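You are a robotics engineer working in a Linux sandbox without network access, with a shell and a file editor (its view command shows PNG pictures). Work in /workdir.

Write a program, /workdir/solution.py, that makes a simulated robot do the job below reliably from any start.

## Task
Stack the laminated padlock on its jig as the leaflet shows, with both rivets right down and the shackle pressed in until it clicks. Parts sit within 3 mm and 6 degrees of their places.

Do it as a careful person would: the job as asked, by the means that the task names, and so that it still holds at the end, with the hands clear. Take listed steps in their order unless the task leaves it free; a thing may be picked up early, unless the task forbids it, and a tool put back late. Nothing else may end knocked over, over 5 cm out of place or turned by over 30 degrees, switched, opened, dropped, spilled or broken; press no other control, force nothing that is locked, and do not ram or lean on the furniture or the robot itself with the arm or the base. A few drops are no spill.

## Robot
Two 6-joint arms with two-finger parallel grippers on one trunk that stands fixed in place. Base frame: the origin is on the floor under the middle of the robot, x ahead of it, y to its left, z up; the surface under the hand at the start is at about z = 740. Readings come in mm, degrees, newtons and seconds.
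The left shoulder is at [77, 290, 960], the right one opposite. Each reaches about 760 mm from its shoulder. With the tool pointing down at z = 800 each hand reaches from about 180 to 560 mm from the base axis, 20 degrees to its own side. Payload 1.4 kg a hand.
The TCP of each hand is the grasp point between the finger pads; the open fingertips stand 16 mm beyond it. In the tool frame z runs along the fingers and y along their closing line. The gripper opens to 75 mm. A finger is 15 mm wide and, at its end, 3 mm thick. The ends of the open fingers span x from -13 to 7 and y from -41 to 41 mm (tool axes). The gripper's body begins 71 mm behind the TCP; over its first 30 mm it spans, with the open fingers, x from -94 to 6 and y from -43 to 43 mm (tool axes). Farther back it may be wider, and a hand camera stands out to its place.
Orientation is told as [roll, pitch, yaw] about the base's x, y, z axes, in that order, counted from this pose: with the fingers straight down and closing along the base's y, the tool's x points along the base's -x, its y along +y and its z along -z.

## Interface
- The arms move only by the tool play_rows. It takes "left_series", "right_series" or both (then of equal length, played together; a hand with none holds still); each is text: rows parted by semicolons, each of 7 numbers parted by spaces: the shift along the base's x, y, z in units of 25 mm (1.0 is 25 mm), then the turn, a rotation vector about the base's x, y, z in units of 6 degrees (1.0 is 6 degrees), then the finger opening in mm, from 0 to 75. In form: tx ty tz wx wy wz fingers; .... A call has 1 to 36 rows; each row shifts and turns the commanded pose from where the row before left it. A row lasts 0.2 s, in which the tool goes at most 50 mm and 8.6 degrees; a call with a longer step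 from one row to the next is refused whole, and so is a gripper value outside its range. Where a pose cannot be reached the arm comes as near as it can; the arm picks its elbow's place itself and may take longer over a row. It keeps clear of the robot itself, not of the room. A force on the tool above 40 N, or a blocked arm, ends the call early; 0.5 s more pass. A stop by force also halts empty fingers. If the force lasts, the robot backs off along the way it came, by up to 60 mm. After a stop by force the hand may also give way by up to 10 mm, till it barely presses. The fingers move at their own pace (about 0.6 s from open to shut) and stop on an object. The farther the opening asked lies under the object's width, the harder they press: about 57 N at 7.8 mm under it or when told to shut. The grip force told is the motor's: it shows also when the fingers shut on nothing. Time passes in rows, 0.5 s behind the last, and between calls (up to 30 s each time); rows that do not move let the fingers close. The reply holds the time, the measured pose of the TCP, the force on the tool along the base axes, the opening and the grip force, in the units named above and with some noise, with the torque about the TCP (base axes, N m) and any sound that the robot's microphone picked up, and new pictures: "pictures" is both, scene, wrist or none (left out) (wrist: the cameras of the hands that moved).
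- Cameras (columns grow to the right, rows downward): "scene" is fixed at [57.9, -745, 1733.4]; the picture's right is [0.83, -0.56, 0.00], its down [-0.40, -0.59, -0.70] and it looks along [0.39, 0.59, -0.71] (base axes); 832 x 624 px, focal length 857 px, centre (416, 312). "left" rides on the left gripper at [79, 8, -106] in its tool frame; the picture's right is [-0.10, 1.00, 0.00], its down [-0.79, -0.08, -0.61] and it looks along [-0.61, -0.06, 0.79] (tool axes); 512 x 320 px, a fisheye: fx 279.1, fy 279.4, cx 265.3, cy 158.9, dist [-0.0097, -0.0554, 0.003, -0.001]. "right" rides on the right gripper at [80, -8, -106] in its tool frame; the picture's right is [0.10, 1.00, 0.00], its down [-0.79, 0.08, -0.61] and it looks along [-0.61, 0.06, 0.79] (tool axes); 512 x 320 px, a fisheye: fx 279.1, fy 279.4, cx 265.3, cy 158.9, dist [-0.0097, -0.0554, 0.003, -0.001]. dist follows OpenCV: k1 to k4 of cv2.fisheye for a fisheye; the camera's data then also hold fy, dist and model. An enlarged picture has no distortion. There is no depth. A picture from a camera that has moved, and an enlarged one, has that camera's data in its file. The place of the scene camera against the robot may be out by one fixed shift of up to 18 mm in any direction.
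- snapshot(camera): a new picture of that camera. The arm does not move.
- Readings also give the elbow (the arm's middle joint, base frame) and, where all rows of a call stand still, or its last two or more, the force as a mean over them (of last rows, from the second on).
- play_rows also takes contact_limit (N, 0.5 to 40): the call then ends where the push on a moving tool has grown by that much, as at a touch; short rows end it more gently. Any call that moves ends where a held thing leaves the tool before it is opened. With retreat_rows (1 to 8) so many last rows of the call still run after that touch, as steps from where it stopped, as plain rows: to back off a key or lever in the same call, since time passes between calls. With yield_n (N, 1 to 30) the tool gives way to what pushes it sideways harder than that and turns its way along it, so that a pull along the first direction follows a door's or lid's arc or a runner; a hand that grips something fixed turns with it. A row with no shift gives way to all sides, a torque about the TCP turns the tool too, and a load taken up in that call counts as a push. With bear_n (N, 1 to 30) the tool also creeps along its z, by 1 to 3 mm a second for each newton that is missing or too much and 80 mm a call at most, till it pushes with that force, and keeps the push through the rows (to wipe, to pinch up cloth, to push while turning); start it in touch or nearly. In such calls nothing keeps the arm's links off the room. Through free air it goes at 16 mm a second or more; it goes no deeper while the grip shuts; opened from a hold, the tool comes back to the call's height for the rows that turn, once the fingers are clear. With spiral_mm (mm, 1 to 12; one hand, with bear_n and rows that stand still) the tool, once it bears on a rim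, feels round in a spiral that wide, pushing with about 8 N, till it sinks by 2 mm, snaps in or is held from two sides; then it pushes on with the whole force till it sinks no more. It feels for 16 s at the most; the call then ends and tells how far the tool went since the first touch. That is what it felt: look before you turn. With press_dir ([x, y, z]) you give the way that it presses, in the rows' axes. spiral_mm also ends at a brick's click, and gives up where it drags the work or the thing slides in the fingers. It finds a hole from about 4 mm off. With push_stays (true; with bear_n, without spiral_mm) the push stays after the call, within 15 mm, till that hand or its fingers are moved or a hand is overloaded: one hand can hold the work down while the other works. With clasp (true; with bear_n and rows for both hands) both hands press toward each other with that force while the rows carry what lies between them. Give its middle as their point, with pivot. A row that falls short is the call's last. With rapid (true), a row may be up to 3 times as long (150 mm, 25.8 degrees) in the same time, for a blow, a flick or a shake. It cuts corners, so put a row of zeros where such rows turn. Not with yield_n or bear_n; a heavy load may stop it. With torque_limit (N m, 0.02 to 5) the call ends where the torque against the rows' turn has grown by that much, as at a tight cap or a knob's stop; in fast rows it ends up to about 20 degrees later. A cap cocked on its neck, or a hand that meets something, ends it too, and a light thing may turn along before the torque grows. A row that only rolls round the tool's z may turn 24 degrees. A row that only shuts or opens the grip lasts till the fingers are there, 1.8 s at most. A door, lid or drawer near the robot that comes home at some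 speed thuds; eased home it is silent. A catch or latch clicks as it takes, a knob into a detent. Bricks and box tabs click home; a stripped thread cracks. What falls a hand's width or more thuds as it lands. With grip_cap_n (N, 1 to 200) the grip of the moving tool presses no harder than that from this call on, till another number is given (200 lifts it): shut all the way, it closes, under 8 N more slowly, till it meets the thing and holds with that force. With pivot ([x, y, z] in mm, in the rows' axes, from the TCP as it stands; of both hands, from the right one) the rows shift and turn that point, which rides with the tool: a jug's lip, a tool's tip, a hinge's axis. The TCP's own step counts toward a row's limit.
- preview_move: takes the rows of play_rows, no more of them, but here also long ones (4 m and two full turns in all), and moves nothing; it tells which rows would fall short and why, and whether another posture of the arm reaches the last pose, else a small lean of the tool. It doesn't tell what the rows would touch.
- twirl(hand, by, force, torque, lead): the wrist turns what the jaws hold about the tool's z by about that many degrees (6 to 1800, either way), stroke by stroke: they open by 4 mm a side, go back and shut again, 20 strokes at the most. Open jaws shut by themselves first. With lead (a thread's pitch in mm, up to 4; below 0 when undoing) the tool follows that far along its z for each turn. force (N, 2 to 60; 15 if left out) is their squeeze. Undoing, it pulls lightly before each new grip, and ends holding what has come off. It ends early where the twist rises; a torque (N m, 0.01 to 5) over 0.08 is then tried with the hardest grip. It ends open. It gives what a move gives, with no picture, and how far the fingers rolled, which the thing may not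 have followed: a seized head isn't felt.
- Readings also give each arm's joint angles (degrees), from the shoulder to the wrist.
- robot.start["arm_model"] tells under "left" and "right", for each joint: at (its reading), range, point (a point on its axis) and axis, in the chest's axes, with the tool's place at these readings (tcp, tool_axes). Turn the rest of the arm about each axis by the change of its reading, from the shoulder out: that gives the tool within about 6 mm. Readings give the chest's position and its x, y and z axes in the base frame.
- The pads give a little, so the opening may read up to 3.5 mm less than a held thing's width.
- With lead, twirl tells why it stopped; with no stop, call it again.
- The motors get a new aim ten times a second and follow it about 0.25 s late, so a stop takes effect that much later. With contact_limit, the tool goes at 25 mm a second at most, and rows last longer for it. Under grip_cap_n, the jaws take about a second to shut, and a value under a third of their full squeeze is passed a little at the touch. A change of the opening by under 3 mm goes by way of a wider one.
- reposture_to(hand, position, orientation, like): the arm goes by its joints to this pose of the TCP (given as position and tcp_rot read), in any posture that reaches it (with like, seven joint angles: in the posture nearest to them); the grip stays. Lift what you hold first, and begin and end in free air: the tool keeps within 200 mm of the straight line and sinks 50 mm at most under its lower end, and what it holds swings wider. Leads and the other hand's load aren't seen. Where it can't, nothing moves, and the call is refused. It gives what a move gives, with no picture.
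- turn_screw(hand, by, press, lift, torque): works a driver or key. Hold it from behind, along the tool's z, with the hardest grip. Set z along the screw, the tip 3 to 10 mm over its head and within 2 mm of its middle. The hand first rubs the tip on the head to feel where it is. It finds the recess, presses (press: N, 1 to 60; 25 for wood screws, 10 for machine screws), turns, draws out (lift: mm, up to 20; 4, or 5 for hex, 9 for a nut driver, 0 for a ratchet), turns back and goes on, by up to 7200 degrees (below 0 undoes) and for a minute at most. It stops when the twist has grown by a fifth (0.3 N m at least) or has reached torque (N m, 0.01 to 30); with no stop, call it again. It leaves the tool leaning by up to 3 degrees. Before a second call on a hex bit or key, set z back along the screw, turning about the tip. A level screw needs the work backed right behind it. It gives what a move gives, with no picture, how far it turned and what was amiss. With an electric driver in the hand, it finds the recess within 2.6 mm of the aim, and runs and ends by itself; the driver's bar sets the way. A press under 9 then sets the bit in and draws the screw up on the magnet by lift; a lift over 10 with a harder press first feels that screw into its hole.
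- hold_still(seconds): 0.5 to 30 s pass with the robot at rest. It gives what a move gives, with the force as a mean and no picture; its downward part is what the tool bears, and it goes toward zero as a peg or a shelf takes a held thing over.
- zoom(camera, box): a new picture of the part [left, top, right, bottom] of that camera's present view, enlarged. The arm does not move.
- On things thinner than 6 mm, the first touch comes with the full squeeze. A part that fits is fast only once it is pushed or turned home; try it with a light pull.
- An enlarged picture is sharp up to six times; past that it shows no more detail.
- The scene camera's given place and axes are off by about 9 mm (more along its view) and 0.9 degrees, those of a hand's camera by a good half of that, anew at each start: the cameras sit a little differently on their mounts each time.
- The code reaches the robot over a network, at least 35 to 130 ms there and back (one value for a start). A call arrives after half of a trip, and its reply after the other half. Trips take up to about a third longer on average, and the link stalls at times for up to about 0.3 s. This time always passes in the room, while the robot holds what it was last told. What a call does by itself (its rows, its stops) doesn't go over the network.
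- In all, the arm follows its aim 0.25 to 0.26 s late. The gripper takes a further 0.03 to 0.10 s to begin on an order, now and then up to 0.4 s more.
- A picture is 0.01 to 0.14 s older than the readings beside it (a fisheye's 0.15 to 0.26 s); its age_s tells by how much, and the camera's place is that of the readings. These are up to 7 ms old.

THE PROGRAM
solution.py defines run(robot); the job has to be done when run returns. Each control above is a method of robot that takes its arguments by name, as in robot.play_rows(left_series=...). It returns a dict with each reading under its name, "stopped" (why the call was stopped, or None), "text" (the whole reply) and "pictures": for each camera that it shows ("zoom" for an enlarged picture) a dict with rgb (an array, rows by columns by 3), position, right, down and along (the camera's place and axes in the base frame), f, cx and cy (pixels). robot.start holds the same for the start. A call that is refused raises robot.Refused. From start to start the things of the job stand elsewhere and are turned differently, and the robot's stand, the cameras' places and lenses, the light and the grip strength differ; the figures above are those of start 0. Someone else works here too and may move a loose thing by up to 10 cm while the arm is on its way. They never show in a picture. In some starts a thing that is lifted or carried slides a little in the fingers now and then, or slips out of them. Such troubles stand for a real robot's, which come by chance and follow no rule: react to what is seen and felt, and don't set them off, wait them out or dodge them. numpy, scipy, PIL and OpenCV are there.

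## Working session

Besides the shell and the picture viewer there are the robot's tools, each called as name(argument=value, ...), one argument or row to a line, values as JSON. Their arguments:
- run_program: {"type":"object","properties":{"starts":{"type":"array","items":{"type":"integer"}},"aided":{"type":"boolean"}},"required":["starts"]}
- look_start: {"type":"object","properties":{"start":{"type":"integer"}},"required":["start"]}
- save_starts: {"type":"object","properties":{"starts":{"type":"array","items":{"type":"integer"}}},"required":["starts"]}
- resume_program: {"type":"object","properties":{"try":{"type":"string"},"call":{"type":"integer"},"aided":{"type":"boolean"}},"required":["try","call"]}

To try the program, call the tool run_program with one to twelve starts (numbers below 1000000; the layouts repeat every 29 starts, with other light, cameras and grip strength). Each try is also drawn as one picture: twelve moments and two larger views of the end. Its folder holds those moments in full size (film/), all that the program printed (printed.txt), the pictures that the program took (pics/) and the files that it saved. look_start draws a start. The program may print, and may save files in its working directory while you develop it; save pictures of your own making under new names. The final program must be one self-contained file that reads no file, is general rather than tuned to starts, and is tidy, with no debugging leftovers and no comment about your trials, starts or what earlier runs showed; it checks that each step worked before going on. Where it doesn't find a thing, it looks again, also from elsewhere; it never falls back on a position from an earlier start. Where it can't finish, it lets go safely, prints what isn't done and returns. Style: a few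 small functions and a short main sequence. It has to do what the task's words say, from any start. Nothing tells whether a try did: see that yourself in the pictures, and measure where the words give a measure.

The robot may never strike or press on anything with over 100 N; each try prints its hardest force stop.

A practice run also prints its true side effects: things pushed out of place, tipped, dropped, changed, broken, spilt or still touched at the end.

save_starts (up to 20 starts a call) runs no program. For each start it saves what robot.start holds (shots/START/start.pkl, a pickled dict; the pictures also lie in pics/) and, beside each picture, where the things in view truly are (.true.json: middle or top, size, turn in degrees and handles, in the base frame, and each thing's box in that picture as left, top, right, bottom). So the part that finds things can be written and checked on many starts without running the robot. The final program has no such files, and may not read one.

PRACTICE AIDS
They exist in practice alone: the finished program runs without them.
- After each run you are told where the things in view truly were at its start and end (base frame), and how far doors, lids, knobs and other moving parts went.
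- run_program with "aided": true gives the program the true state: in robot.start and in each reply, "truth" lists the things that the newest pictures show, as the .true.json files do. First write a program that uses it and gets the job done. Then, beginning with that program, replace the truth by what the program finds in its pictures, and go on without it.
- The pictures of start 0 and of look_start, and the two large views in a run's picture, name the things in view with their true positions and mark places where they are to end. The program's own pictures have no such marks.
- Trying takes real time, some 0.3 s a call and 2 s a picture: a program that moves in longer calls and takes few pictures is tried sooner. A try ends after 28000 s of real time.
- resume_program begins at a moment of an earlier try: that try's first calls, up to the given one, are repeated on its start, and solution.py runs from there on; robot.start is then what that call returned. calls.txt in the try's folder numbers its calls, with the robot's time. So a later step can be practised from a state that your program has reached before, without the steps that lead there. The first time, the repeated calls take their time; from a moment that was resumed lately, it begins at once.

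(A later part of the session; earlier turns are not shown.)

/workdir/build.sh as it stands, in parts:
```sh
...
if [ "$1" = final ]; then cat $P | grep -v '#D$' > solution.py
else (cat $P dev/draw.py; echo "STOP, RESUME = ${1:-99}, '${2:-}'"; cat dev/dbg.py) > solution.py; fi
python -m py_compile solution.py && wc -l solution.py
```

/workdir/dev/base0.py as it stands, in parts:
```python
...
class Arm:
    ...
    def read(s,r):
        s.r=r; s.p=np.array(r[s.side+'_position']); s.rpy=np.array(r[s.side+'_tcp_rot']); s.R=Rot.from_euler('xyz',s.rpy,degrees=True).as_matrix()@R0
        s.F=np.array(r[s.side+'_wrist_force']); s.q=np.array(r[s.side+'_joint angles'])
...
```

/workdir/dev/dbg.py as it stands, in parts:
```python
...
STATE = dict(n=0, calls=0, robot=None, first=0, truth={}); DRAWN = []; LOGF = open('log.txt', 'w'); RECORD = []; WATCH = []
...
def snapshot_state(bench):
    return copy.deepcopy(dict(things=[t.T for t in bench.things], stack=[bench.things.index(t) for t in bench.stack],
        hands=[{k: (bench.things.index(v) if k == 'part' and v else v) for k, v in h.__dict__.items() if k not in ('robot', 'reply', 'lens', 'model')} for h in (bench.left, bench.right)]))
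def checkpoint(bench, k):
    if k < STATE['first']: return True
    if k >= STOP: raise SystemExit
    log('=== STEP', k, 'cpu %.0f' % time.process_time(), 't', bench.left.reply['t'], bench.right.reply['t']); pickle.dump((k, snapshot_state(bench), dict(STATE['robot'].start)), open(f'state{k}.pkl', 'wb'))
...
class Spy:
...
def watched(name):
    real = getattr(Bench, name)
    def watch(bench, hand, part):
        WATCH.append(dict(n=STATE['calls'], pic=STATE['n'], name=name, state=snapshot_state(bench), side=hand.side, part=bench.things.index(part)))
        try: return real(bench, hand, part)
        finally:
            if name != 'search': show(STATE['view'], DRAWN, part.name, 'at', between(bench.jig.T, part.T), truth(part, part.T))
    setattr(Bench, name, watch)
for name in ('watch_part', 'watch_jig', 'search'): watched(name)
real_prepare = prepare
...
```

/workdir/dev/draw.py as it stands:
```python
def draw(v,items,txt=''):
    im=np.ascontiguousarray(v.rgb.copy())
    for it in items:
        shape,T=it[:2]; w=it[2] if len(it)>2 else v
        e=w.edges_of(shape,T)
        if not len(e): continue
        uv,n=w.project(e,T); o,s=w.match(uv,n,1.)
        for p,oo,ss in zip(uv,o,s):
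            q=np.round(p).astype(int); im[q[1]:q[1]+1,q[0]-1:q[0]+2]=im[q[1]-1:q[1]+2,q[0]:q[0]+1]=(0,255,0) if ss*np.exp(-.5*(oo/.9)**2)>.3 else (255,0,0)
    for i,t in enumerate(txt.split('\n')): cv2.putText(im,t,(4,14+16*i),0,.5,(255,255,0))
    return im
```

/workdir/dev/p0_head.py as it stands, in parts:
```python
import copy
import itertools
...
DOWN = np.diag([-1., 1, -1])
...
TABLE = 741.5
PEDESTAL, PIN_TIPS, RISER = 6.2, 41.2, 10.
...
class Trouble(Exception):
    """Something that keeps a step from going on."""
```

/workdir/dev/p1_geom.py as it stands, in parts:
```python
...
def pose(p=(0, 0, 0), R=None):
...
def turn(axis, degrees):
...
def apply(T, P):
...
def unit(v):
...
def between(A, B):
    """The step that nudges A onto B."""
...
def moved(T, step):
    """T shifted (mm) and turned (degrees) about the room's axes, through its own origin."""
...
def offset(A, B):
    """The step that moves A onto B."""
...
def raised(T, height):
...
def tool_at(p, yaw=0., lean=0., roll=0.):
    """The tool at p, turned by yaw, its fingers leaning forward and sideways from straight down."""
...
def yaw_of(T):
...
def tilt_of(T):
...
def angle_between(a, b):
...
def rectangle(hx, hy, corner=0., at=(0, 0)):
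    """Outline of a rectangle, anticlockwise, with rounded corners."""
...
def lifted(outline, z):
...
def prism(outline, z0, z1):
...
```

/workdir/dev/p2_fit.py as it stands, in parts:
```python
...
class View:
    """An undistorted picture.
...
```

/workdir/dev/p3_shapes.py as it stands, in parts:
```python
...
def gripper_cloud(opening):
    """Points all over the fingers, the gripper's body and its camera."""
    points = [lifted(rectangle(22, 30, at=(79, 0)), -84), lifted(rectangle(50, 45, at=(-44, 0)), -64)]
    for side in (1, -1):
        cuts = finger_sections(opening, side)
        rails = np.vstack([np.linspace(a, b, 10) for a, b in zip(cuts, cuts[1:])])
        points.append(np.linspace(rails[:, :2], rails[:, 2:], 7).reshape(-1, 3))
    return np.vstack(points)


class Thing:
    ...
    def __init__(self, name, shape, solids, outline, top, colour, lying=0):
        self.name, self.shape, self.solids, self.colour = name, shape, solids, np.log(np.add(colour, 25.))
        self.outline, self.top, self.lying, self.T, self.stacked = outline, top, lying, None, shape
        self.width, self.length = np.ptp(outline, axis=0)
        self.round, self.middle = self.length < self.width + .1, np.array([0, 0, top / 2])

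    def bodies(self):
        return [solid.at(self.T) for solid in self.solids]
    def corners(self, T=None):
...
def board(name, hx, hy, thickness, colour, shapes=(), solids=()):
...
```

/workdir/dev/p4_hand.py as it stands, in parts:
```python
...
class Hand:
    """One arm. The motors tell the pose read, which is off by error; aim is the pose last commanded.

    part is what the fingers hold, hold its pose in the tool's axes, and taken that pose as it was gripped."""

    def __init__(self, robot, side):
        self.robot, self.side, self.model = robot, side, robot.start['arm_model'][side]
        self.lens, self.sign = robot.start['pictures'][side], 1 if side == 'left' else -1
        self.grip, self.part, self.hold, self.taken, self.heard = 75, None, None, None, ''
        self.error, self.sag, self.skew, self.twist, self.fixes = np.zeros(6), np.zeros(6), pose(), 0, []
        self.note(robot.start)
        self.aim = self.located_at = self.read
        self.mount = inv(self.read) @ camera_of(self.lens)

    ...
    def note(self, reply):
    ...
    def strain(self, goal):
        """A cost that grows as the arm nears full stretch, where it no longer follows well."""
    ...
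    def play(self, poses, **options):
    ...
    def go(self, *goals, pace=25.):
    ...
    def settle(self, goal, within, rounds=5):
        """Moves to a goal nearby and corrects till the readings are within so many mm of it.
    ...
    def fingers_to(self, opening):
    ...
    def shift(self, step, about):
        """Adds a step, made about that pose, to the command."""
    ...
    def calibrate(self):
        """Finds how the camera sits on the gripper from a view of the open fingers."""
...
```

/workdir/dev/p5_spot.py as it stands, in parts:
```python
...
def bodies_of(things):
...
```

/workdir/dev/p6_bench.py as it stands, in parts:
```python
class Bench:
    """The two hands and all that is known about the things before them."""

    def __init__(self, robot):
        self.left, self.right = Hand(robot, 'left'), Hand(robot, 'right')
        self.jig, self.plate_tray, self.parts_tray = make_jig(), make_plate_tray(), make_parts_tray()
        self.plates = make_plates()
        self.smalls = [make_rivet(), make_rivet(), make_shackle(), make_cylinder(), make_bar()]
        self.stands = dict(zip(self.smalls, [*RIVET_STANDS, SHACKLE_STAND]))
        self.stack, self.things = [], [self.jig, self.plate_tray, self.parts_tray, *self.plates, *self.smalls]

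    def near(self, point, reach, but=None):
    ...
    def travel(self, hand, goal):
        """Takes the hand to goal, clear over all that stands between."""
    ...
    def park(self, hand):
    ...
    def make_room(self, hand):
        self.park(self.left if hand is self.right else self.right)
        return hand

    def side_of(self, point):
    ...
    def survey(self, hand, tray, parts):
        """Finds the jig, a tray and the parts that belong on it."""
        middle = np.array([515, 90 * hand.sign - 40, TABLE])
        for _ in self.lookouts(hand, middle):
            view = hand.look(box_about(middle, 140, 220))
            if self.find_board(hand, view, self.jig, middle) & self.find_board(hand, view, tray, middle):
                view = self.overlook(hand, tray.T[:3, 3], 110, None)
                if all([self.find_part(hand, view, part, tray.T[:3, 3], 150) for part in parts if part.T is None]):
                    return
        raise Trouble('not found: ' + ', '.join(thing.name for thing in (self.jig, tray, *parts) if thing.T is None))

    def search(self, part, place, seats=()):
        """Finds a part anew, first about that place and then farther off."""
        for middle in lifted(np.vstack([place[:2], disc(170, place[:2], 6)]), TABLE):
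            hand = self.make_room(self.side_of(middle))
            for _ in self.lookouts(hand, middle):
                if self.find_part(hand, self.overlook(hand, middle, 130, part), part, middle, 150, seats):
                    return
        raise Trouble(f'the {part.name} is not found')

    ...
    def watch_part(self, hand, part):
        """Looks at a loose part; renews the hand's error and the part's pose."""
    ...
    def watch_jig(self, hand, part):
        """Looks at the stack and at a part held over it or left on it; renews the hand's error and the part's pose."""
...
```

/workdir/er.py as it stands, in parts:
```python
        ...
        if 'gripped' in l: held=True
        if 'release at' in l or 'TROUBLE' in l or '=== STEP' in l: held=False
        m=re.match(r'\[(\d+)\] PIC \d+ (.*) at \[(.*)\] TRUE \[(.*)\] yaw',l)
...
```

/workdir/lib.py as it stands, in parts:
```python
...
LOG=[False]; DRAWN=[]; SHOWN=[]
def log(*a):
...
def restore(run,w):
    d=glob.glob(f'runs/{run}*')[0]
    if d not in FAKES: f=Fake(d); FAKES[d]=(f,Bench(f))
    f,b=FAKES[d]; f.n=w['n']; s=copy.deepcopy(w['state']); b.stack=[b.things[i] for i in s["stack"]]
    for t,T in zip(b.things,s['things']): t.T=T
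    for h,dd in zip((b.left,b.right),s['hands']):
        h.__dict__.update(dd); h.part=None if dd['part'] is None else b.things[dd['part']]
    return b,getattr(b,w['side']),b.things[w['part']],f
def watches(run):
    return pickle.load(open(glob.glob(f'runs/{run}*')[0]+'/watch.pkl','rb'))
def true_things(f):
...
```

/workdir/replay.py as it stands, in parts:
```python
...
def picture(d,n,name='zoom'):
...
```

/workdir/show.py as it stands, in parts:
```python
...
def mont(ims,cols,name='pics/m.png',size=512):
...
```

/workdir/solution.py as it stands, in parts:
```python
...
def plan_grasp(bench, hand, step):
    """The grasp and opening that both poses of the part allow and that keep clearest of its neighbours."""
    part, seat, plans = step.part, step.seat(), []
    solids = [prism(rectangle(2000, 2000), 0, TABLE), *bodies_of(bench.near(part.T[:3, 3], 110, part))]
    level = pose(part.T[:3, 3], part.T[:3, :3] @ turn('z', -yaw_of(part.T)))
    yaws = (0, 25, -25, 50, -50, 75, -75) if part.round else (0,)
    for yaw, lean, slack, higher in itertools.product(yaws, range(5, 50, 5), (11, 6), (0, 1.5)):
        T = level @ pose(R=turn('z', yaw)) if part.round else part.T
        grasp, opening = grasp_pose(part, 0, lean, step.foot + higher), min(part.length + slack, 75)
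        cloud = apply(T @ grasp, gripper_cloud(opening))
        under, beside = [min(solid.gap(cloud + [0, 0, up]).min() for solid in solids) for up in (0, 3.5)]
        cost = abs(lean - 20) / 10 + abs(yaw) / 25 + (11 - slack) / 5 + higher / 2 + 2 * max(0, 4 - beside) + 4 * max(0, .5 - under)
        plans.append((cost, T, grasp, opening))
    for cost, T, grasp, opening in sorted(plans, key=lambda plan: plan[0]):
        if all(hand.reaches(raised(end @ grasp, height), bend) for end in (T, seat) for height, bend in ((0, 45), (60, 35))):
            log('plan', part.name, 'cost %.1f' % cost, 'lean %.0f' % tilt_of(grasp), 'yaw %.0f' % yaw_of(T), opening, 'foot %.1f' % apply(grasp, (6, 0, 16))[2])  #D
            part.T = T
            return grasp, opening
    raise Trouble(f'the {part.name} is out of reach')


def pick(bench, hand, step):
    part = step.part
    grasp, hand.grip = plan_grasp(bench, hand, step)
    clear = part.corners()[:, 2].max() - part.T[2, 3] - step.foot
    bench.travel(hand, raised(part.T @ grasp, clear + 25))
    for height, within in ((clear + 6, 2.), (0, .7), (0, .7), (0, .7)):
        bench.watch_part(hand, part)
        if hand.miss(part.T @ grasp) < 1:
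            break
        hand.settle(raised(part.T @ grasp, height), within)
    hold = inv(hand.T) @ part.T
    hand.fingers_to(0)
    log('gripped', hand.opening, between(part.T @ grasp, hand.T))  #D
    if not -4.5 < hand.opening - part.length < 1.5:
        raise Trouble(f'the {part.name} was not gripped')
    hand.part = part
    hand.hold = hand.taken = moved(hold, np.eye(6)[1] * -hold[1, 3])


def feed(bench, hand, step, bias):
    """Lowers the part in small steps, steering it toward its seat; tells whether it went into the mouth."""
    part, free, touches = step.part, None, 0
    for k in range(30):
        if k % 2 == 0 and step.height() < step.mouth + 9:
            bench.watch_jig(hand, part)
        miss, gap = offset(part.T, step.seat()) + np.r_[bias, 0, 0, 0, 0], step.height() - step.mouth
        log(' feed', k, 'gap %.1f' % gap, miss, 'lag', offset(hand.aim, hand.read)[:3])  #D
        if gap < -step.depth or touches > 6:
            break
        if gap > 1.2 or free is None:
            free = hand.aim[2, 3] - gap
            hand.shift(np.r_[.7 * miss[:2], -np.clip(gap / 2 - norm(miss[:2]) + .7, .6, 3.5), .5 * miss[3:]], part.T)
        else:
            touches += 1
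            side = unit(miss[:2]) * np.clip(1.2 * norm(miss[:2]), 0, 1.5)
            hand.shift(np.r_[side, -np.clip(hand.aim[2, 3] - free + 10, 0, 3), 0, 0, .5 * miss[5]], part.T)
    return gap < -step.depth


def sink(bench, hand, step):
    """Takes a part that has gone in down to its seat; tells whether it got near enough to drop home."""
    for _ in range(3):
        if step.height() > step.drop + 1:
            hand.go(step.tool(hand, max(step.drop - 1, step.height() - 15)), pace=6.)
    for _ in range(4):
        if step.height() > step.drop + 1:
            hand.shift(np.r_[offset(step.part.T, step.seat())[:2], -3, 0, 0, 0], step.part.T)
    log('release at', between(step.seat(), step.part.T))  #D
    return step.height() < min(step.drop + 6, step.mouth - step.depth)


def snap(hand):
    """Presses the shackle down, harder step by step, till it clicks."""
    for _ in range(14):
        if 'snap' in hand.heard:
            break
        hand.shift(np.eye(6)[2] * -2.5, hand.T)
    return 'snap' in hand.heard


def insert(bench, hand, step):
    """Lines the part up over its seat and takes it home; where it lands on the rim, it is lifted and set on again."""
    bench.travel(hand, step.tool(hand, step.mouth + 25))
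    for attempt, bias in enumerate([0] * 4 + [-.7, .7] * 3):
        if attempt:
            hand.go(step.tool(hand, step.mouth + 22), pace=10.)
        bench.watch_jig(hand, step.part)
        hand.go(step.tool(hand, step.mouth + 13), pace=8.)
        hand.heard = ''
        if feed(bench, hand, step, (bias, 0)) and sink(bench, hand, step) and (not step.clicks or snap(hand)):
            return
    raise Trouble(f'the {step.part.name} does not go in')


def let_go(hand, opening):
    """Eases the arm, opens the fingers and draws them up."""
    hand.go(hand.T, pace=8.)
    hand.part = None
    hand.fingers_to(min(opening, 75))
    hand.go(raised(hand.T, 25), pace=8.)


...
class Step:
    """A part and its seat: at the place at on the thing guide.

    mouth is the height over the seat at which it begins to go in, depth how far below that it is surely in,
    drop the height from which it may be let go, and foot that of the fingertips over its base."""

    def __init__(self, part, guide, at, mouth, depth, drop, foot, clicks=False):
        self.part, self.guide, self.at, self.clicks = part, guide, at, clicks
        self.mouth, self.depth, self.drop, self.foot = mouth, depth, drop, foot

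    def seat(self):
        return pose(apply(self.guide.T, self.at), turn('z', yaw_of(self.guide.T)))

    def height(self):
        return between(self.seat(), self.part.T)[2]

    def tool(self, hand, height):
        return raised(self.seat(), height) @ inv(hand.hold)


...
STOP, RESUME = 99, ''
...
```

```bash
cd /workdir; cat > dev/p7_work.py <<'EOF'


# ---------------------------------------------------------------- handling the parts

class Step:
    """A part and its seat: at the place at on the thing guide.

    mouth is the height over the seat at which it begins to go in, depth how far below that it is surely in, drop the height
    from which it may be let go, foot that of the fingertips over its base, and lean the most that they may lean against it."""

    def __init__(self, part, guide, at, mouth, depth, drop, foot, lean, clicks=False):
        self.part, self.guide, self.at, self.clicks = part, guide, at, clicks
        self.mouth, self.depth, self.drop, self.foot, self.lean = mouth, depth, drop, foot, lean

    def seat(self):
        return pose(apply(self.guide.T, self.at), turn('z', yaw_of(self.guide.T)))

    def height(self):
        return between(self.seat(), self.part.T)[2]

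    def tool(self, hand, height):
        return raised(self.seat(), height) @ inv(hand.hold)


def leaflet(bench):
    """The steps of the leaflet, in its order."""
    plates = [Step(plate, bench.jig, (0, 0, PEDESTAL + 5 * k), PIN_TIPS - PEDESTAL - 5 * k, 2.8, 2, -1, 46) for k, plate in enumerate(bench.plates)]
    first, second, shackle, cylinder, bar = bench.smalls
    core, latch, cover = [bench.plates[k] for k in (1, 4, 5)]
    return [*plates[:2], Step(cylinder, core, (0, 0, 0), 5, 2.5, .5, 7, 42), *plates[2:5],
            Step(bar, latch, (0, 0, 0), 5, 2.2, 1.5, 1.2, 46), plates[5],
            Step(first, cover, (-9.5, 25, -25), 30, 3.5, 2, 29, 57), Step(second, cover, (9.5, -25, -25), 30, 3.5, 2, 29, 57),
            Step(shackle, cover, (0, 0, -20), 25, 3.5, 1, 34, 57, clicks=True)]


def grasp_pose(point, yaw, roll, lean, under):
    """The tool's pose with the point between its pads, and its fingertips so far under it."""
    T, corner = tool_at((0, 0, 0), 0, lean), np.copysign(6, lean)
    T[:3, 3] = [-corner * (1 - abs(lean) / 45), 0, -under] - apply(T, (corner, 0, 16))
    return pose(point, turn('z', yaw) @ turn('x', roll)) @ T


def grasps(step):
    """The ways to close on a part: cost, whether it can go to its seat from there, its pose, the tool's pose, and the width."""
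    part, spins = step.part, range(0, 360, 10 if step.part.round else 180)
    across = [turn('x' if part.round else 'z', a) for a in (90, -90) if part.round or not part.lying]
    for k, R in enumerate([turn('z', spin) for spin in spins] + across):
        axes, proper = part.T @ pose(R=R), k < len(spins)
        point, line = apply(part.T, (0, 0, step.foot + 3.5)), axes[:3, 1]
        yaw, roll, span = yaw_of(axes), 90 - angle_between(line, (0, 0, 1)), (part.corners() - point) @ line
        for lean, under in itertools.product(range(-35, 50, 5), (3.5, 2)) if abs(yaw) < 130 and abs(roll) < 40 else ():
            tool = grasp_pose(point + line * (span.max() + span.min()) / 2, yaw, roll, lean, under)
            own = np.degrees(np.arctan2(tool[:3, 2] @ axes[:3, 0], -tool[:3, 2] @ axes[:3, 2]))
            direct = proper and 3 < own < step.lean
            cost = abs(own - 20) / 10 if direct else 14 + abs(lean - 15) / 20 + (max(0, own - 50, -40 - own) / 5 if part.stands_up else 0)
            yield cost + abs(yaw) / 30 + abs(roll) / 6 + (3.5 - under) / 2, direct, axes if proper else part.T, tool, np.ptp(span)


def crowding(solids, points):
    """A cost that grows as the points come near the solids; close over them counts less than close beside."""
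    under, beside = [min(solid.gap(points + [0, 0, up]).min() for solid in solids) for up in (0, 3.5)]
    return 2 * max(0, 4 - beside) + 6 * max(0, .5 - under) if under > -2.5 else np.inf


def plan_grasp(bench, step):
    """The hand, grasp and opening that are best in reach and keep clearest of the part's neighbours."""
    part, least, plan = step.part, np.inf, None
    solids = [prism(rectangle(2000, 2000), 0, TABLE), *bodies_of(bench.near(part.T[:3, 3], 130, part))]
    for cost, direct, T, tool, width in sorted(grasps(step), key=lambda grasp: grasp[0]):
        if cost < least:
            cost, opening = min((cost + extra + crowding(solids, apply(tool, gripper_cloud(width + slack))), width + slack)
                                for extra, slack in ((0, 11), (1, 6)))
        ends = [tool] + [step.seat() @ inv(T) @ tool] * int(direct)
        for hand in (bench.left, bench.right):
            total = cost + 3 * (hand is not bench.side_of(T[:3, 3]))
            for end, height in itertools.product(ends, (0, 55)):
                total += hand.strain(raised(end, height)) if total < least else 0
            if total < least:
                least, plan = total, (hand, direct, T, inv(T) @ tool, min(opening, 75), width)
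    if not plan:
        raise Trouble(f'the {part.name} cannot be gripped where it is')
    log('plan', part.name, plan[0].side, 'direct' if plan[1] else 'rough', 'cost %.1f' % least, 'own lean %.0f' % tilt_of(plan[3]), 'tool', Rot.from_matrix((plan[2] @ plan[3])[:3, :3] @ DOWN).as_euler('yxz', degrees=True) * [-1, 1, 1], 'open %.1f' % plan[4], 'foot %.1f' % apply(plan[3], (6, 0, 16))[2])  #D
    return plan


def pick(bench, step):
    """Steers the open fingers down about a part and grips it."""
    part = step.part
    hand, direct, part.T, grasp, hand.grip, width = plan_grasp(bench, step)
    clear = part.corners()[:, 2].max() - apply(part.T @ grasp, gripper_cloud(width))[:, 2].min()
    bench.travel(bench.make_room(hand), raised(part.T @ grasp, clear + 25))
    bench.overlook(hand, part.T[:3, 3], 60 if part.corners()[:, 2].min() > TABLE + 4 else 130, part)
    for height, within in ((clear + 6, 2.), (0, .7), (0, .7), (0, .7)):
        bench.watch_part(hand, part)
        if hand.miss(part.T @ grasp) < 1:
            break
        hand.settle(raised(part.T @ grasp, height), within)
    hold = inv(hand.T) @ part.T
    hand.fingers_to(0)
    log('gripped', hand.opening, between(part.T @ grasp, hand.T))  #D
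    if not -4.5 < hand.opening - width < 1.5:
        raise Trouble(f'the {part.name} was not gripped')
    hand.part, hand.source, hand.tries = part, part.T[:3, 3], 2 * direct
    hand.hold = hand.taken = moved(hold, np.eye(6)[1] * -apply(hold, part.middle)[1])


def let_go(hand):
    """Eases the arm, opens the fingers and draws them up."""
    hand.go(hand.T, pace=8.)
    hand.part = None
    hand.fingers_to(hand.grip or min(hand.opening + 10, 75))
    hand.go(raised(hand.T, 25), pace=8.)


def lay_down(bench, hand):
    """Lays the part in the fingers on the free table before the boards, turned so that a better grasp is open."""
    part, options = hand.part, []
    edge = min(board.corners()[:, 0].min() for board in bench.things[:3])
    spots = [np.array([edge - 65, y * hand.sign, TABLE]) for y in (150, 90, 210)]
    spot = min(spots, key=lambda spot: len(bench.near(spot, 35, part)))
    for yaw, lean in itertools.product(range(-120, 121, 10), range(-30, 43, 6)):
        tool = tool_at((0, 0, 0), yaw, lean)
        T = tool @ hand.hold
        upright = angle_between(T[:3, 2], (0, 0, 1))
        askew = angle_between(T[:3, 2], turn('z', -100 * hand.sign)[:, 0]) + 30 if part.lying else upright + abs((yaw_of(T) + 90) % 180 - 90) / 2
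        askew = upright if part.stands_up and upright < 30 else askew
        lowest = np.vstack([part.corners(T), apply(tool, gripper_cloud(part.length))])[:, 2].min()
        options.append((askew / 4 + abs(lean - 15) / 30 + abs(yaw) / 100, pose(spot - [*apply(T, part.middle)[:2], lowest - 1]) @ tool))
    cost, goal = min(((cost + hand.strain(goal), goal) for cost, goal in sorted(options, key=lambda option: option[0])[:150]), key=lambda option: option[0])
    log('lay down', part.name, 'cost %.1f' % cost, Rot.from_matrix(goal[:3, :3] @ DOWN).as_euler('yxz', degrees=True) * [-1, 1, 1], 'part tilt %.0f' % tilt_of(goal @ hand.hold))  #D
    bench.travel(hand, raised(goal, 20))
    bench.overlook(hand, spot, 130, part)
    hand.settle(goal, 1.5)
    let_go(hand)


def feed(bench, hand, step, bias):
    """Lowers the part in small steps, steering it toward its seat; tells whether it went into the mouth."""
    part, free, touches = step.part, None, 0
    for k in range(30):
        if k % 2 == 0 and step.height() < step.mouth + 9:
            bench.watch_jig(hand, part)
        miss, gap = offset(part.T, step.seat()) + np.eye(6)[0] * bias, step.height() - step.mouth
        log(' feed', k, 'gap %.1f' % gap, miss, 'lag', offset(hand.aim, hand.read)[:3])  #D
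        if gap < -step.depth or touches > 6:
            break
        if gap > 1.2 or free is None:
            free = hand.aim[2, 3] - gap
            hand.shift(np.r_[.7 * miss[:2], -np.clip(gap / 2 - norm(miss[:2]) + .7, .6, 3.5), .5 * miss[3:]], part.T)
        else:
            touches += 1
            side = unit(miss[:2]) * np.clip(1.2 * norm(miss[:2]), 0, 1.5)
            hand.shift(np.r_[side, -np.clip(hand.aim[2, 3] - free + 10, 0, 3), 0, 0, .5 * miss[5]], part.T)
    return gap < -step.depth and norm(miss[:2]) < 3 + abs(bias)


def sink(hand, step):
    """Takes a part that has gone in down to its seat; tells whether it got near enough to drop home."""
    drop = step.drop + max(0, step.foot - 1 - apply(inv(hand.hold), (6, 0, 16))[2])
    for _ in range(3):
        if step.height() > drop + 1:
            hand.go(step.tool(hand, max(drop - 1, step.height() - 15)), pace=6.)
    for _ in range(4):
        if step.height() > drop + 1:
            hand.shift(np.r_[offset(step.part.T, step.seat())[:2], -3, 0, 0, 0], step.part.T)
    log('release at', between(step.seat(), step.part.T))  #D
    return step.height() < min(drop + 6, step.mouth - step.depth)


def snap(hand):
    """Presses the shackle down, harder step by step, till it clicks."""
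    for _ in range(16):
        if 'snap' in hand.heard:
            break
        hand.shift(np.eye(6)[2] * -2.5, hand.T)
    return 'snap' in hand.heard


def insert(bench, hand, step):
    """Lines the part up over its seat and takes it home; where it lands on the rim, it is lifted and set on again."""
    hand.tries -= 1
    sabotage(bench, hand, step)  #D
    bench.travel(hand, step.tool(hand, step.mouth + 25))
    bench.overlook(hand, bench.jig.T[:3, 3], 60, step.part)
    for attempt, bias in enumerate([0] * 4 + [-.7, .7, -1.4, 1.4]):
        if attempt:
            hand.go(step.tool(hand, step.mouth + 22), pace=10.)
        bench.watch_jig(hand, step.part)
        hand.go(step.tool(hand, step.mouth + 13), pace=8.)
        hand.heard = ''
        if feed(bench, hand, step, bias) and sink(hand, step) and (not step.clicks or snap(hand)):
            return let_go(hand)
    raise Trouble(f'the {step.part.name} does not go in')


def check_seat(bench, hand, step):
    """Sees to it that the part lies right down in its seat."""
    part = step.part
    for again in (True, False):
        part.T = step.seat()
        bench.watch_jig(hand, part)
        log('seated', between(step.seat(), part.T))  #D
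        if abs(step.height()) < 2 and tilt_of(part.T) < 4 and 'pop' not in hand.heard:
            part.T = pose([*part.T[:2, 3], step.seat()[2, 3]], turn('z', yaw_of(part.T)))
            return bench.stack.append(part)
        if again:
            hand.go(moved(hand.T, np.array([-10, 15 * hand.sign, 10, 0, 0, 0])))
    raise Trouble(f'the {part.name} is not right down')


def recover(bench, hand, step):
    """After trouble, a part that is not fit to stay in the fingers is laid down, and one that is not in them is looked for."""
    hand.fingers_to(hand.grip)
    if not hand.part or hand.opening < 1.5:
        place = (step.part.T[:3, 3] + hand.source) / 2 if hand.part else step.part.T[:3, 3]
        let_go(hand)
    elif not hand.tries:
        lay_down(bench, hand)
        place = step.part.T[:3, 3]
    else:
        return
    hand.grip = 75
    bench.search(step.part, place, [raised(step.seat(), height) for height in np.arange(0, step.mouth + 6, 10)] * bool(norm((place - step.seat()[:3, 3])[:2]) < 10))


def fit_part(bench, step):
    """Takes a part to its seat, and tries anew after trouble."""
    for attempt in range(12):
        try:
            if attempt:
                recover(bench, bench.hand, step)
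            if not bench.hand.part:
                pick(bench, step)
            if bench.hand.tries:
                insert(bench, bench.hand, step)
                return check_seat(bench, bench.hand, step)
        except Trouble as trouble:
            log('TROUBLE', trouble)  #D
            print(f'Trying again: {trouble}.')
    raise Failure(f'the {step.part.name} could not be fitted')


def prepare(bench):
    """Calibrates both cameras and finds the jig and all parts."""
    for hand in (bench.left, bench.right):
        hand.calibrate()
    bench.survey(bench.left, bench.plate_tray, bench.plates)
    bench.survey(bench.make_room(bench.right), bench.parts_tray, bench.smalls)


def withdraw(bench):
    """Lays down what is still held and takes both hands clear."""
    for hand in (bench.left, bench.right):
        try:
            if hand.part:
                lay_down(bench, hand)
            bench.park(hand)
        except Trouble as trouble:
            print(f'The {hand.side} hand stays where it is: {trouble}.')
            hand.fingers_to(75)


def run(robot):
    bench = Bench(robot)
    steps = leaflet(bench)
    try:
        prepare(bench)
        for step in steps:
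            if checkpoint(bench, steps.index(step)): continue  #D
            fit_part(bench, step)
    except (Trouble, Failure, robot.Refused) as reason:
        log('FAILED', traceback.format_exc())  #D
        print(f'Stopped: {reason}. Not fitted:', ', '.join(step.part.name for step in steps if step.part not in bench.stack))
    withdraw(bench)
EOF
python - <<'EOF'
p='/workdir/dev/p0_head.py'; s=open(p).read()
s=s.replace('''    """Something that keeps a step from going on."""
''','''    """Something that keeps a step from going on, but may be put right."""


class Failure(Exception):
    """Something that ends the job."""
''')
open(p,'w').write(s)
p='/workdir/dev/p6_bench.py'; s=open(p).read()
s=s.replace("raise Trouble(f'the {part.name} is not found')","raise Failure(f'the {part.name} is not found')").replace("raise Trouble('not found: '","raise Failure('not found: '")
s=s.replace('''        self.left, self.right = Hand(robot, 'left'), Hand(robot, 'right')
''','''        self.left, self.right = Hand(robot, 'left'), Hand(robot, 'right')
        self.hand = self.left
''').replace('''    """The two hands and all that is known about the things before them."""''','''    """The two hands, of which hand is at work, and all that is known about the things before them."""''')
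s=s.replace('''        self.park(self.left if hand is self.right else self.right)
        return hand''','''        """Sets that hand to work, with the other one out of its way."""
        self.park(self.left if hand is self.right else self.right)
        self.hand = hand
        return hand''')
open(p,'w').write(s)
p='/workdir/dev/p4_hand.py'; s=open(p).read()
s=s.replace("self.grip, self.part, self.hold, self.taken, self.heard = 75, None, None, None, ''","self.grip, self.heard, self.tries = 75, '', 0\n        self.part = self.hold = self.taken = self.source = None")
s=s.replace('''    part is what the fingers hold, hold its pose in the tool's axes, and taken that pose as it was gripped."""''','''    part is what the fingers hold, hold its pose in the tool's axes, taken that pose as it was gripped,
    source where it came from, and tries how often it may yet be taken to its seat with this grasp."""''')
open(p,'w').write(s)
p='/workdir/dev/p3_shapes.py'; s=open(p).read()
s=s.replace('''        self.round, self.middle = self.length < self.width + .1, np.array([0, 0, top / 2])
''','''        self.round, self.middle = self.length < self.width + .1, np.array([0, 0, top / 2])
        self.stands_up = lying and top < self.width
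''')
s=s.replace('''    points = [lifted(rectangle(22, 30, at=(79, 0)), -84), lifted(rectangle(50, 45, at=(-44, 0)), -64)]
''','''    square = np.array(list(itertools.product(np.linspace(-1, 1, 6), repeat=2)))
    points = [lifted(square * (22, 30) + (79, 0), -84), lifted(square * (50, 45) + (-44, 0), -64)]
''')
open(p,'w').write(s)
p='/workdir/dev/dbg.py'; s=open(p).read()
s=s.replace("for name in ('watch_part', 'watch_jig', 'search'): watched(name)","""for name in ('watch_part', 'watch_jig'): watched(name)
real_find = Bench.find_part
def find_part(bench, hand, view, part, middle, reach, seats=()):
    WATCH.append(dict(n=STATE['calls'], pic=STATE['n'], name='find', state=snapshot_state(bench), side=hand.side, part=bench.things.index(part), viewT=view.T, middle=middle, seats=seats, wide=STATE['wide']))
    return real_find(bench, hand, view, part, middle, reach, seats)
Bench.find_part = find_part
real_over = Bench.overlook
def overlook(bench, *a):
    STATE['wide'] = STATE['calls']; return real_over(bench, *a)
Bench.overlook = overlook
DROPPED = set()
def sabotage(bench, hand, step):
    k = bench.things.index(step.part)
    if k not in DROPS or k in DROPPED: return
    DROPPED.add(k); rng = np.random.default_rng(int(abs(hand.joints.sum()) * 1000))
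    way = (step.seat() @ inv(hand.hold))[:3, 3] - hand.T[:3, 3]; way[2] = 0
    up = raised(hand.T, 30 + rng.uniform(0, 25)); hand.go(up); hand.go(pose(way * rng.uniform(.05, .5)) @ up)
    hand.fingers_to(min(hand.opening + 8, 75)); hand.go(raised(hand.T, 15)); hand.fingers_to(0); log('SABOTAGE', step.part.name)
    raise Trouble('dropped on purpose')""")
open(p,'w').write(s)
p='/workdir/build.sh'; s=open(p).read()
s=s.replace("""echo "STOP, RESUME = ${1:-99}, '${2:-}'";""","""echo "STOP, RESUME, DROPS = ${1:-99}, '${2:-}', [${DROPS:-}]";""")
open(p,'w').write(s)
p='/workdir/lib.py'; s=open(p).read()
s=s.replace("d=glob.glob(f'runs/{run}*')[0]","d=f'runs/{run}'").replace("glob.glob(f'runs/{run}*')[0]+'/watch.pkl'","f'runs/{run}/watch.pkl'")
s+='''def sabotage(*a): pass
def view_at(f,n,T):
    v=View(picture(f.d,f.idx[n+1])); v.T=T; return v
'''
open(p,'w').write(s)
EOF
./build.sh; cat > t12.py <<'EOF'
from lib import *
LOG[0]=True
for run in sys.argv[1:]:
    W=watches(run); seen=set()
    for w in W:
        if w['name']=='watch_part' and w['part'] not in seen:
            seen.add(w['part']); b,h,p,f=restore(run,w); st=[s for s in leaflet(b) if s.part is p][0]
            t=time.time(); plan_grasp(b,st); print('    %.1fs'%(time.time()-t))
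EOF
OMP_NUM_THREADS=1 python t12.py 020_start19 020_start25 020_start14 | paste - - | cut -c1-150
```

```text
1340 solution.py
plan keyhole plate left direct cost 0.6 own lean 25 tool [25.   -0.   -2.68] open 75.0 foot -1.0	    0.0s
plan keyhole plate left direct cost 1.5 own lean 35 tool [35.   -0.    0.61] open 75.0 foot -1.0	    0.2s
plan core plate left direct cost 1.5 own lean 35 tool [35.   -0.    0.63] open 75.0 foot -1.0	    0.2s
plan lock cylinder right direct cost 0.0 own lean 20 tool [20.  0. -0.] open 26.8 foot 7.0	    0.1s
plan core plate left direct cost 1.5 own lean 35 tool [35.  -0.   0.7] open 75.0 foot -1.0	    0.1s
plan core plate left direct cost 1.5 own lean 35 tool [35.   -0.    0.66] open 75.0 foot -1.0	    0.2s
plan latch plate left direct cost 1.6 own lean 35 tool [35.   -0.    3.44] open 75.0 foot -1.0	    0.1s
plan locking bar right direct cost 0.0 own lean 20 tool [20.    0.    0.59] open 34.1 foot 1.2	    0.0s
plan shackle plate left direct cost 2.5 own lean 35 tool [35.   -0.    6.78] open 75.0 foot 0.5	    0.2s
plan rivet right direct cost 0.5 own lean 25 tool [25.    0.06  0.  ] open 19.2 foot 29.0	    0.1s
plan rivet right direct cost 0.0 own lean 20 tool [20.   -0.02  0.  ] open 19.2 foot 29.0	    0.1s
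plan shackle right direct cost 0.8 own lean 20 tool [20.    1.86  0.69] open 54.4 foot 34.0	    0.0s
plan keyhole plate left direct cost 1.6 own lean 35 tool [35.   -0.    4.41] open 75.0 foot -1.0	    0.2s
plan core plate left direct cost 1.6 own lean 35 tool [35.   -0.   -2.05] open 75.0 foot -1.0	    0.2s
plan lock cylinder right direct cost 0.0 own lean 20 tool [20.  0. -0.] open 26.8 foot 7.0	    0.1s
plan core plate left direct cost 1.6 own lean 35 tool [35.   -0.   -2.14] open 75.0 foot -1.0	    0.2s
plan core plate left direct cost 2.4 own lean 35 tool [35.   -0.   -2.23] open 75.0 foot 0.5	    0.2s
plan latch plate left direct cost 1.6 own lean 35 tool [35.   -0.   -2.19] open 75.0 foot -1.0	    0.1s
plan locking bar right direct cost 0.2 own lean 20 tool [20.   -0.    5.11] open 34.1 foot 1.2	    0.0s
plan shackle plate left direct cost 1.6 own lean 35 tool [35.   -0.   -2.18] open 75.0 foot -1.0	    0.2s
plan rivet right direct cost 0.0 own lean 20 tool [20.   -0.03  0.  ] open 19.2 foot 29.0	    0.1s
plan rivet right direct cost 0.0 own lean 20 tool [20.    0.09  0.  ] open 19.2 foot 29.0	    0.1s
plan shackle right direct cost 0.4 own lean 20 tool [20.    1.75 -2.49] open 54.4 foot 34.0	    0.0s
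```

```bash
cd /workdir; cat > t13.py <<'EOF'
from lib import *
LOG[0]=True
rng=np.random.default_rng(int(sys.argv[2]))
run=sys.argv[1]; W=watches(run); seen=set()
for w in W:
    if w['name']=='watch_part' and w['part'] not in seen and w['part'] in (9,11,12):
      seen.add(w['part'])
      for rep in range(4):
        b,h,p,f=restore(run,w); st=[s for s in leaflet(b) if s.part is p][0]
        R=turn('z',rng.uniform(0,360))@turn('y',p.lying); xy=[rng.uniform(380,620),rng.uniform(-280,-100)]
        T=pose([*xy,800],R)@pose(-p.middle); solids=bodies_of(b.near(T[:3,3],200,p))
        pts=np.vstack([p.corners(T),np.linspace(T[:3,3],apply(T,2*p.middle),20)])
        for dz in np.arange(0,80,.2):
            if (pts[:,2]-dz).min()<TABLE+.2 or min(s.gap(pts-[0,0,dz]).min() for s in solids)<.2: break
        p.T=raised(T,-dz); print('##',p.name,apply(p.T,p.middle).round(),'yaw %.0f'%yaw_of(p.T))
        for k in range(3):
            t=time.time()
            try: h,direct,p.T,g,o,wd=plan_grasp(b,st)
            except Trouble as e: print(e); break
            if direct: break
            h.part=p; h.hold=inv(g); G={}
            b.travel=lambda hand,goal:G.update(goal=raised(goal,-20)); b.overlook=lambda *a:None; h.settle=lambda *a:None; let_go=lambda h:None
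            lay_down(b,h); h.part=None; T=G['goal']@h.hold; m=apply(T,p.middle)
            R=np.eye(3) if tilt_of(T)<31 else turn('z',np.degrees(np.arctan2(T[1,2],T[0,2])))@turn('y',p.lying)
            T=pose(m,R)@pose(-p.middle); p.T=raised(T,TABLE-p.corners(T)[:,2].min()); print('    %.1fs'%(time.time()-t))
EOF
OMP_NUM_THREADS=1 python t13.py 020_start25 1 | cut -c1-150
```

```text
## lock cylinder [ 608. -254.  751.] yaw -176
plan lock cylinder right rough cost 18.1 own lean 50 tool [40.    0.    4.26] open 26.8 foot 11.2
lay down lock cylinder cost 6.5 [-30.   0.  -0.] part tilt 20Traceback (most recent call last):
  File "/workdir/t13.py", line 23, in <module>
    lay_down(b,h); h.part=None; T=G['goal']@h.hold; m=apply(T,p.middle)
    ~~~~~~~~^^^^^
  File "<string>", line 134, in lay_down
  File "<string>", line 109, in let_go
  File "<string>", line 101, in go
  File "<string>", line 77, in play
  File "/workdir/replay.py", line 12, in call
    nm,_,r=s.R[s.n]; s.n+=1; assert nm==name,(s.n,nm,name); r=dict(r)
                                    ^^^^^^^^
AssertionError: (106, 'zoom', 'play_rows')
```

```bash
cd /workdir; sed -i 's/; let_go=lambda h:None/; import lib; lib.let_go=lambda h:None/' t13.py; OMP_NUM_THREADS=1 python t13.py 020_start25 1 | cut -c1-150 | sed -E 's/ +/ /g'
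```

```text
## lock cylinder [ 608. -254. 751.] yaw -176
plan lock cylinder right rough cost 18.1 own lean 50 tool [40. 0. 4.26] open 26.8 foot 11.2
lay down lock cylinder cost 6.5 [-30. 0. -0.] part tilt 20
 0.7s
plan lock cylinder right direct cost 0.0 own lean 20 tool [20. 0. -0.] open 26.8 foot 7.0
## lock cylinder [ 455. -204. 770.] yaw -18
plan lock cylinder right rough cost 21.9 own lean 90 tool [ -30. 0. -108.49] open 30.7 foot 9.9
lay down lock cylinder cost 7.7 [12. 0. 10.] part tilt 90
 0.9s
plan lock cylinder right rough cost 19.3 own lean 90 tool [-25. 0. 10.] open 30.7 foot 9.9
lay down lock cylinder cost 7.7 [12. 0. 10.] part tilt 90
 0.5s
plan lock cylinder right rough cost 19.3 own lean 90 tool [-25. 0. 10.] open 30.7 foot 9.9
lay down lock cylinder cost 7.7 [12. 0. 10.] part tilt 90
 0.5s
## lock cylinder [ 478. -181. 756.] yaw -62
plan lock cylinder right rough cost 23.9 own lean 90 tool [-0. 0. 27.97] open 30.7 foot 9.9
lay down lock cylinder cost 26.3 [ 12. 0. 120.] part tilt 90
 1.4s
plan lock cylinder right rough cost 19.5 own lean 90 tool [-35. 0. -60.] open 30.7 foot 9.9
lay down lock cylinder cost 7.7 [12. 0. 10.] part tilt 90
 0.5s
plan lock cylinder right rough cost 19.3 own lean 90 tool [-25. 0. 10.] open 30.7 foot 9.9
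lay down lock cylinder cost 7.7 [12. 0. 10.] part tilt 90
 0.5s
## lock cylinder [ 561. -183. 800.] yaw 10
plan lock cylinder right rough cost 41.1 own lean 70 tool [20. 30. 9.92] open 26.8 foot 7.2
lay down lock cylinder cost 9.1 [ 18. 0. 100.] part tilt 88
 4.1s
plan lock cylinder right rough cost 19.3 own lean 90 tool [-25. 0. 10.] open 30.7 foot 9.9
lay down lock cylinder cost 7.7 [12. 0. 10.] part tilt 90
 0.5s
plan lock cylinder right rough cost 19.3 own lean 90 tool [-25. 0. 10.] open 30.7 foot 9.9
lay down lock cylinder cost 7.7 [12. 0. 10.] part tilt 90
 0.5s
## rivet [ 569. -225. 773.] yaw 119
plan rivet right rough cost 20.9 own lean 76 tool [ 10. 9.98 -62. ] open 19.1 foot 37.0
lay down rivet cost 8.9 [ 12. 0. -80.] part tilt 88
 2.7s
plan rivet right direct cost 6.4 own lean 51 tool [-35. 0. 100.] open 19.2 foot 24.3
## rivet [ 412. -207. 745.] yaw 163
plan rivet right rough cost 14.6 own lean 71 tool [ 15. 0. -16.74] open 19.2 foot 36.2
lay down rivet cost 10.1 [ 12. 0. -80.] part tilt 83
 0.7s
plan rivet right direct cost 6.4 own lean 51 tool [-35. 0. 100.] open 19.2 foot 24.3
## rivet [ 443. -145. 751.] yaw 73
plan rivet right rough cost 16.4 own lean 79 tool [15. 0. 73.24] open 19.2 foot 28.3
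lay down rivet cost 8.8 [ 12. 0. 100.] part tilt 89
 1.1s
plan rivet right direct cost 6.4 own lean 51 tool [-35. 0. 100.] open 19.2 foot 24.3
## rivet [ 496. -103. 754.] yaw 101
plan rivet right rough cost 39.2 own lean 69 tool [-25. 0. -79.05] open 19.2 foot 40.9
lay down rivet cost 10.1 [-18. 0. -80.] part tilt 87
 5.4s
plan rivet right direct cost 6.4 own lean 51 tool [-35. 0. 100.] open 19.2 foot 24.3
## shackle [ 554. -183. 775.] yaw -14
plan shackle right rough cost 15.0 own lean 65 tool [ 25. 0. -13.8] open 54.4 foot 34.8
lay down shackle cost 9.0 [ 24. 0. 100.] part tilt 89
 0.6s
plan shackle right direct cost 6.8 own lean 55 tool [-35. 0. 100.] open 54.4 foot 29.0
## shackle [ 419. -105. 746.] yaw 100
plan shackle right rough cost 17.7 own lean 75 tool [ 15. 0. -80.32] open 49.4 foot 41.5
lay down shackle cost 9.1 [ 18. 0. -80.] part tilt 87
 0.7s
plan shackle right direct cost 6.8 own lean 55 tool [-35. 0. 100.] open 54.4 foot 29.0
## shackle [ 408. -168. 748.] yaw -174
plan shackle right rough cost 14.2 own lean 75 tool [15. 0. 5.78] open 54.4 foot 41.5
lay down shackle cost 9.1 [ 18. 0. -80.] part tilt 87
 0.6s
plan shackle right direct cost 6.8 own lean 55 tool [-35. 0. 100.] open 54.4 foot 29.0
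## shackle [ 527. -115. 755.] yaw -80
plan shackle right rough cost 19.7 own lean 70 tool [-20. 0. -80.39] open 54.4 foot 29.6
lay down shackle cost 10.1 [-18. 0. 100.] part tilt 88
 1.3s
plan shackle right direct cost 6.8 own lean 55 tool [-35. 0. 100.] open 54.4 foot 29.0
```

```bash
cd /workdir; python - <<'EOF'
p='/workdir/dev/p7_work.py'; s=open(p).read()
old=s[s.index("            cost = abs(own - 20) / 10 if direct"):s.index("            yield cost + abs(yaw)")]
s=s.replace(old,'''            topple = np.clip(abs(own - 5) - 45, 0, 25) / 5 if part.stands_up else 0
            cost = abs(own - 20) / 10 if direct else 14 + abs(lean - 15) / 20 + (topple if proper else 7)
''')
open(p,'w').write(s)
EOF
OMP_NUM_THREADS=1 python t13.py 020_start19 2 | grep -v '^  ' | cut -c1-150 | sed -E 's/ +/ /g' | head -20
cat > t14.py <<'EOF'
# old search pictures: lying rivet / cylinder
from lib import *
LOG[0]=True
for run in ('019_start13','020_start23'):
    W=[w for w in watches(run) if w['name']=='search']
    b,h,p,f=restore(run,W[0]); print(run,W[0]['n'],p.name,p.T[:3,3],[(i+1,r[0]) for i,r in enumerate(f.R) if i>=W[0]['n']])
    print([(t['centre'],t['tilt']) for i,r in enumerate(f.R[W[0]['n']:]) if r[0]=='zoom' for t in (r[2]['truth']['things'] if isinstance(r[2]['truth'],dict) else r[2]['truth']) if t['name']==p.name][:2])
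EOF
python t14.py
```

```text
019_start13 136 lock cylinder [494.44 -47.59 827.12] [(137, 'play_rows'), (138, 'zoom'), (139, 'play_rows'), (140, 'zoom'), (141, 'play_rows'), (142, 'zoom'), (143, 'play_rows'), (144, 'zoom'), (145, 'play_rows'), (146, 'zoom')]
[([418.0, -101.0, 748.0], 90), ([418.0, -101.0, 748.0], 90)]
020_start23 310 rivet [ 486.47 -142.86  834.92] [(311, 'play_rows'), (312, 'zoom'), (313, 'play_rows'), (314, 'zoom'), (315, 'play_rows'), (316, 'zoom'), (317, 'play_rows'), (318, 'zoom'), (319, 'play_rows'), (320, 'zoom')]
[([503.0, -231.0, 751.0], 86), ([524.0, -255.0, 765.0], 0)]
```

```bash
cd /workdir; cat > t14.py <<'EOF'
# old search pictures: lying rivet / cylinder
from lib import *
LOG[0]=True; ims=[]
for run in ('019_start13','020_start23'):
    W=[w for w in watches(run) if w['name']=='search']
    b,h,p,f=restore(run,W[0]); mid=np.r_[p.T[:2,3],TABLE]
    for k in range(2):
        h.play([h.aim]) if 0 else h.note(f.play_rows()); t=time.time()
        v=b.overlook(h,mid,130,p); real=h.look; h.look=lambda pts:v; SHOWN.clear()
        print(b.find_part(h,v,p,mid,150),'%.1fs'%(time.time()-t)); h.look=real
        ims.append(draw(v,[it for s in SHOWN for it in s[1]]))
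mont(ims,2,size=700)
EOF
OMP_NUM_THREADS=1 python t14.py | cut -c1-250 | sed -E 's/ +/ /g'
```

```text
 locate 0.63 doubt 6.2 [ 2.82 0.34 0.55 -1.86 -0.34 0.21] twist -0.065
PIC overlook
 sightings [([405.0, -88.0, 749.0], 0.42), ([616.0, -153.0, 749.0], 0.02), ([599.0, 64.0, 755.0], 0.08)]
 scrutinise lock cylinder 0.41 [ 0.17 -0.05 -0. 0. -0. -0.06] 0.53 [ 4.69 -0.49 0.76 11.89 -29.28 0.41]
PIC lock cylinder 0.48 [406.12 -90.02 748.65] tilt 32 
 scrutinise lock cylinder 0.02 [-0.03 -0.11 -0. 0. -0. -0. ] 0.05 [ 3.33 2.9 1.84 11.25 -19.25 1.94]
PIC lock cylinder 0.02 [ 615.53 -152.84 749. ] tilt 0 
 sightings [([408.0, -89.0, 749.0], 0.42), ([453.0, 53.0, 766.0], 0.32), ([578.0, 47.0, 761.0], 0.38), ([575.0, 81.0, 766.0], 0.43), ([437.0, -125.0, 756.0], 0.21), ([458.0, 10.0, 759.0], 0.21)]
 scrutinise lock cylinder 0.43 [-0. 0.1 -0.14 1.39 -0. 0. ] 0.45 [ -0.02 0.11 -0.49 4.02 -2.51 -22.09]
PIC lock cylinder 0.43 [574.47 81.39 765.8 ] tilt 90 
 scrutinise lock cylinder 0.42 [ 0. -0.05 -0. -0.53 -0. -0. ] 0.62 [ 4.81 0.02 -0.51 -3.39 -19.94 17.18]
PIC lock cylinder 0.57 [407.28 -88.88 747.17] tilt 70 
True 8.0s
 locate 0.69 doubt 3.5 [-2.78 1.57 -0.12 0.5 0.25 0.24] twist -0.075
PIC overlook
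 sightings [([405.0, -88.0, 749.0], 0.26), ([602.0, 18.0, 749.0], 0.01)]
 scrutinise lock cylinder 0.26 [ 0.07 0.02 0. 0. -0. -0.24] 0.54 [ 4.88 1.28 2.08 19.66 -29.46 2.29]
PIC lock cylinder 0.49 [405.92 -89.35 749.69] tilt 35 
 scrutinise lock cylinder 0.01 [-0.11 -0.05 -0. -0. 0. 0. ] 0.06 [ 0.42 4.95 3.36 23.29 -0.11 0.01]
PIC lock cylinder 0.01 [602.3 19.83 751.75] tilt 23 
 sightings [([405.0, -88.0, 749.0], 0.34), ([454.0, 51.0, 763.0], 0.36), ([578.0, 45.0, 761.0], 0.41), ([574.0, 79.0, 766.0], 0.39), ([437.0, -128.0, 756.0], 0.18)]
 scrutinise lock cylinder 0.43 [-0. 0.19 0.64 0.75 -0. -0. ] 0.44 [-0.2 0.07 0.07 1.26 -1.88 21.93]
PIC lock cylinder 0.43 [578.55 45.12 761.01] tilt 90 
 scrutinise lock cylinder 0.39 [-0. -0.16 -0.14 -0.82 -0. 0. ] 0.41 [ 0.3 -0.09 -0.34 2.06 -3.75 -21.81]
PIC lock cylinder 0.39 [574.24 78.73 765.8 ] tilt 90 
 scrutinise lock cylinder 0.36 [-0. -0.09 0.15 -0.9 -0. 0. ] 0.39 [ -1.7 -0.97 0.63 -9.47 13.69 -11.71]
PIC lock cylinder 0.36 [454.41 51.23 763.2 ] tilt 90 
True 8.5s
 locate 0.74 doubt 6.2 [-0.01 1.66 -0.07 0.92 0.38 -0.35] twist 0.021
PIC overlook
 scrutinise rivet 0.09 [-0.15 -0.21 -0.01 -0.02 -0.08 -0. ] 0.23 [ 3.38 5.86 -5.48 -18.23 -20.31 -2.7 ]
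PIC rivet 0.18 [ 474.89 -234.76 757.63] tilt 27 
 sightings [([504.0, -222.0, 751.0], 0.64), ([496.0, -228.0, 751.0], 0.39)]
 scrutinise rivet 0.64 [ 0. -0.25 0.01 -0.62 0. 0.04] 0.66 [-4.09 2.3 1.71 8.08 12.89 2.95]
PIC rivet 0.64 [ 503.98 -221.67 751.24] tilt 86 
True 5.5s
 locate 0.74 doubt 3.6 [-0.18 -0.14 0.4 -0.24 -0.04 0.26] twist 0.021
PIC overlook
 scrutinise rivet 0.10 [ 0.02 -0.26 0.03 0.11 0.22 -0. ] 0.23 [-10.4 -0.08 -6.47 -21.57 7.41 4.77]
PIC rivet 0.18 [ 468.76 -239.85 757.2 ] tilt 23 
 sightings [([504.0, -222.0, 751.0], 0.68), ([496.0, -228.0, 751.0], 0.34), ([505.0, -243.0, 751.0], 0.24)]
 scrutinise rivet 0.68 [-0. -0.16 -0.02 -0.39 0. 0.03] 0.70 [ -2.31 0.98 0.73 2.01 7.03 -16.22]
PIC rivet 0.68 [ 503.89 -221.68 751.24] tilt 86 
True 5.8s
```

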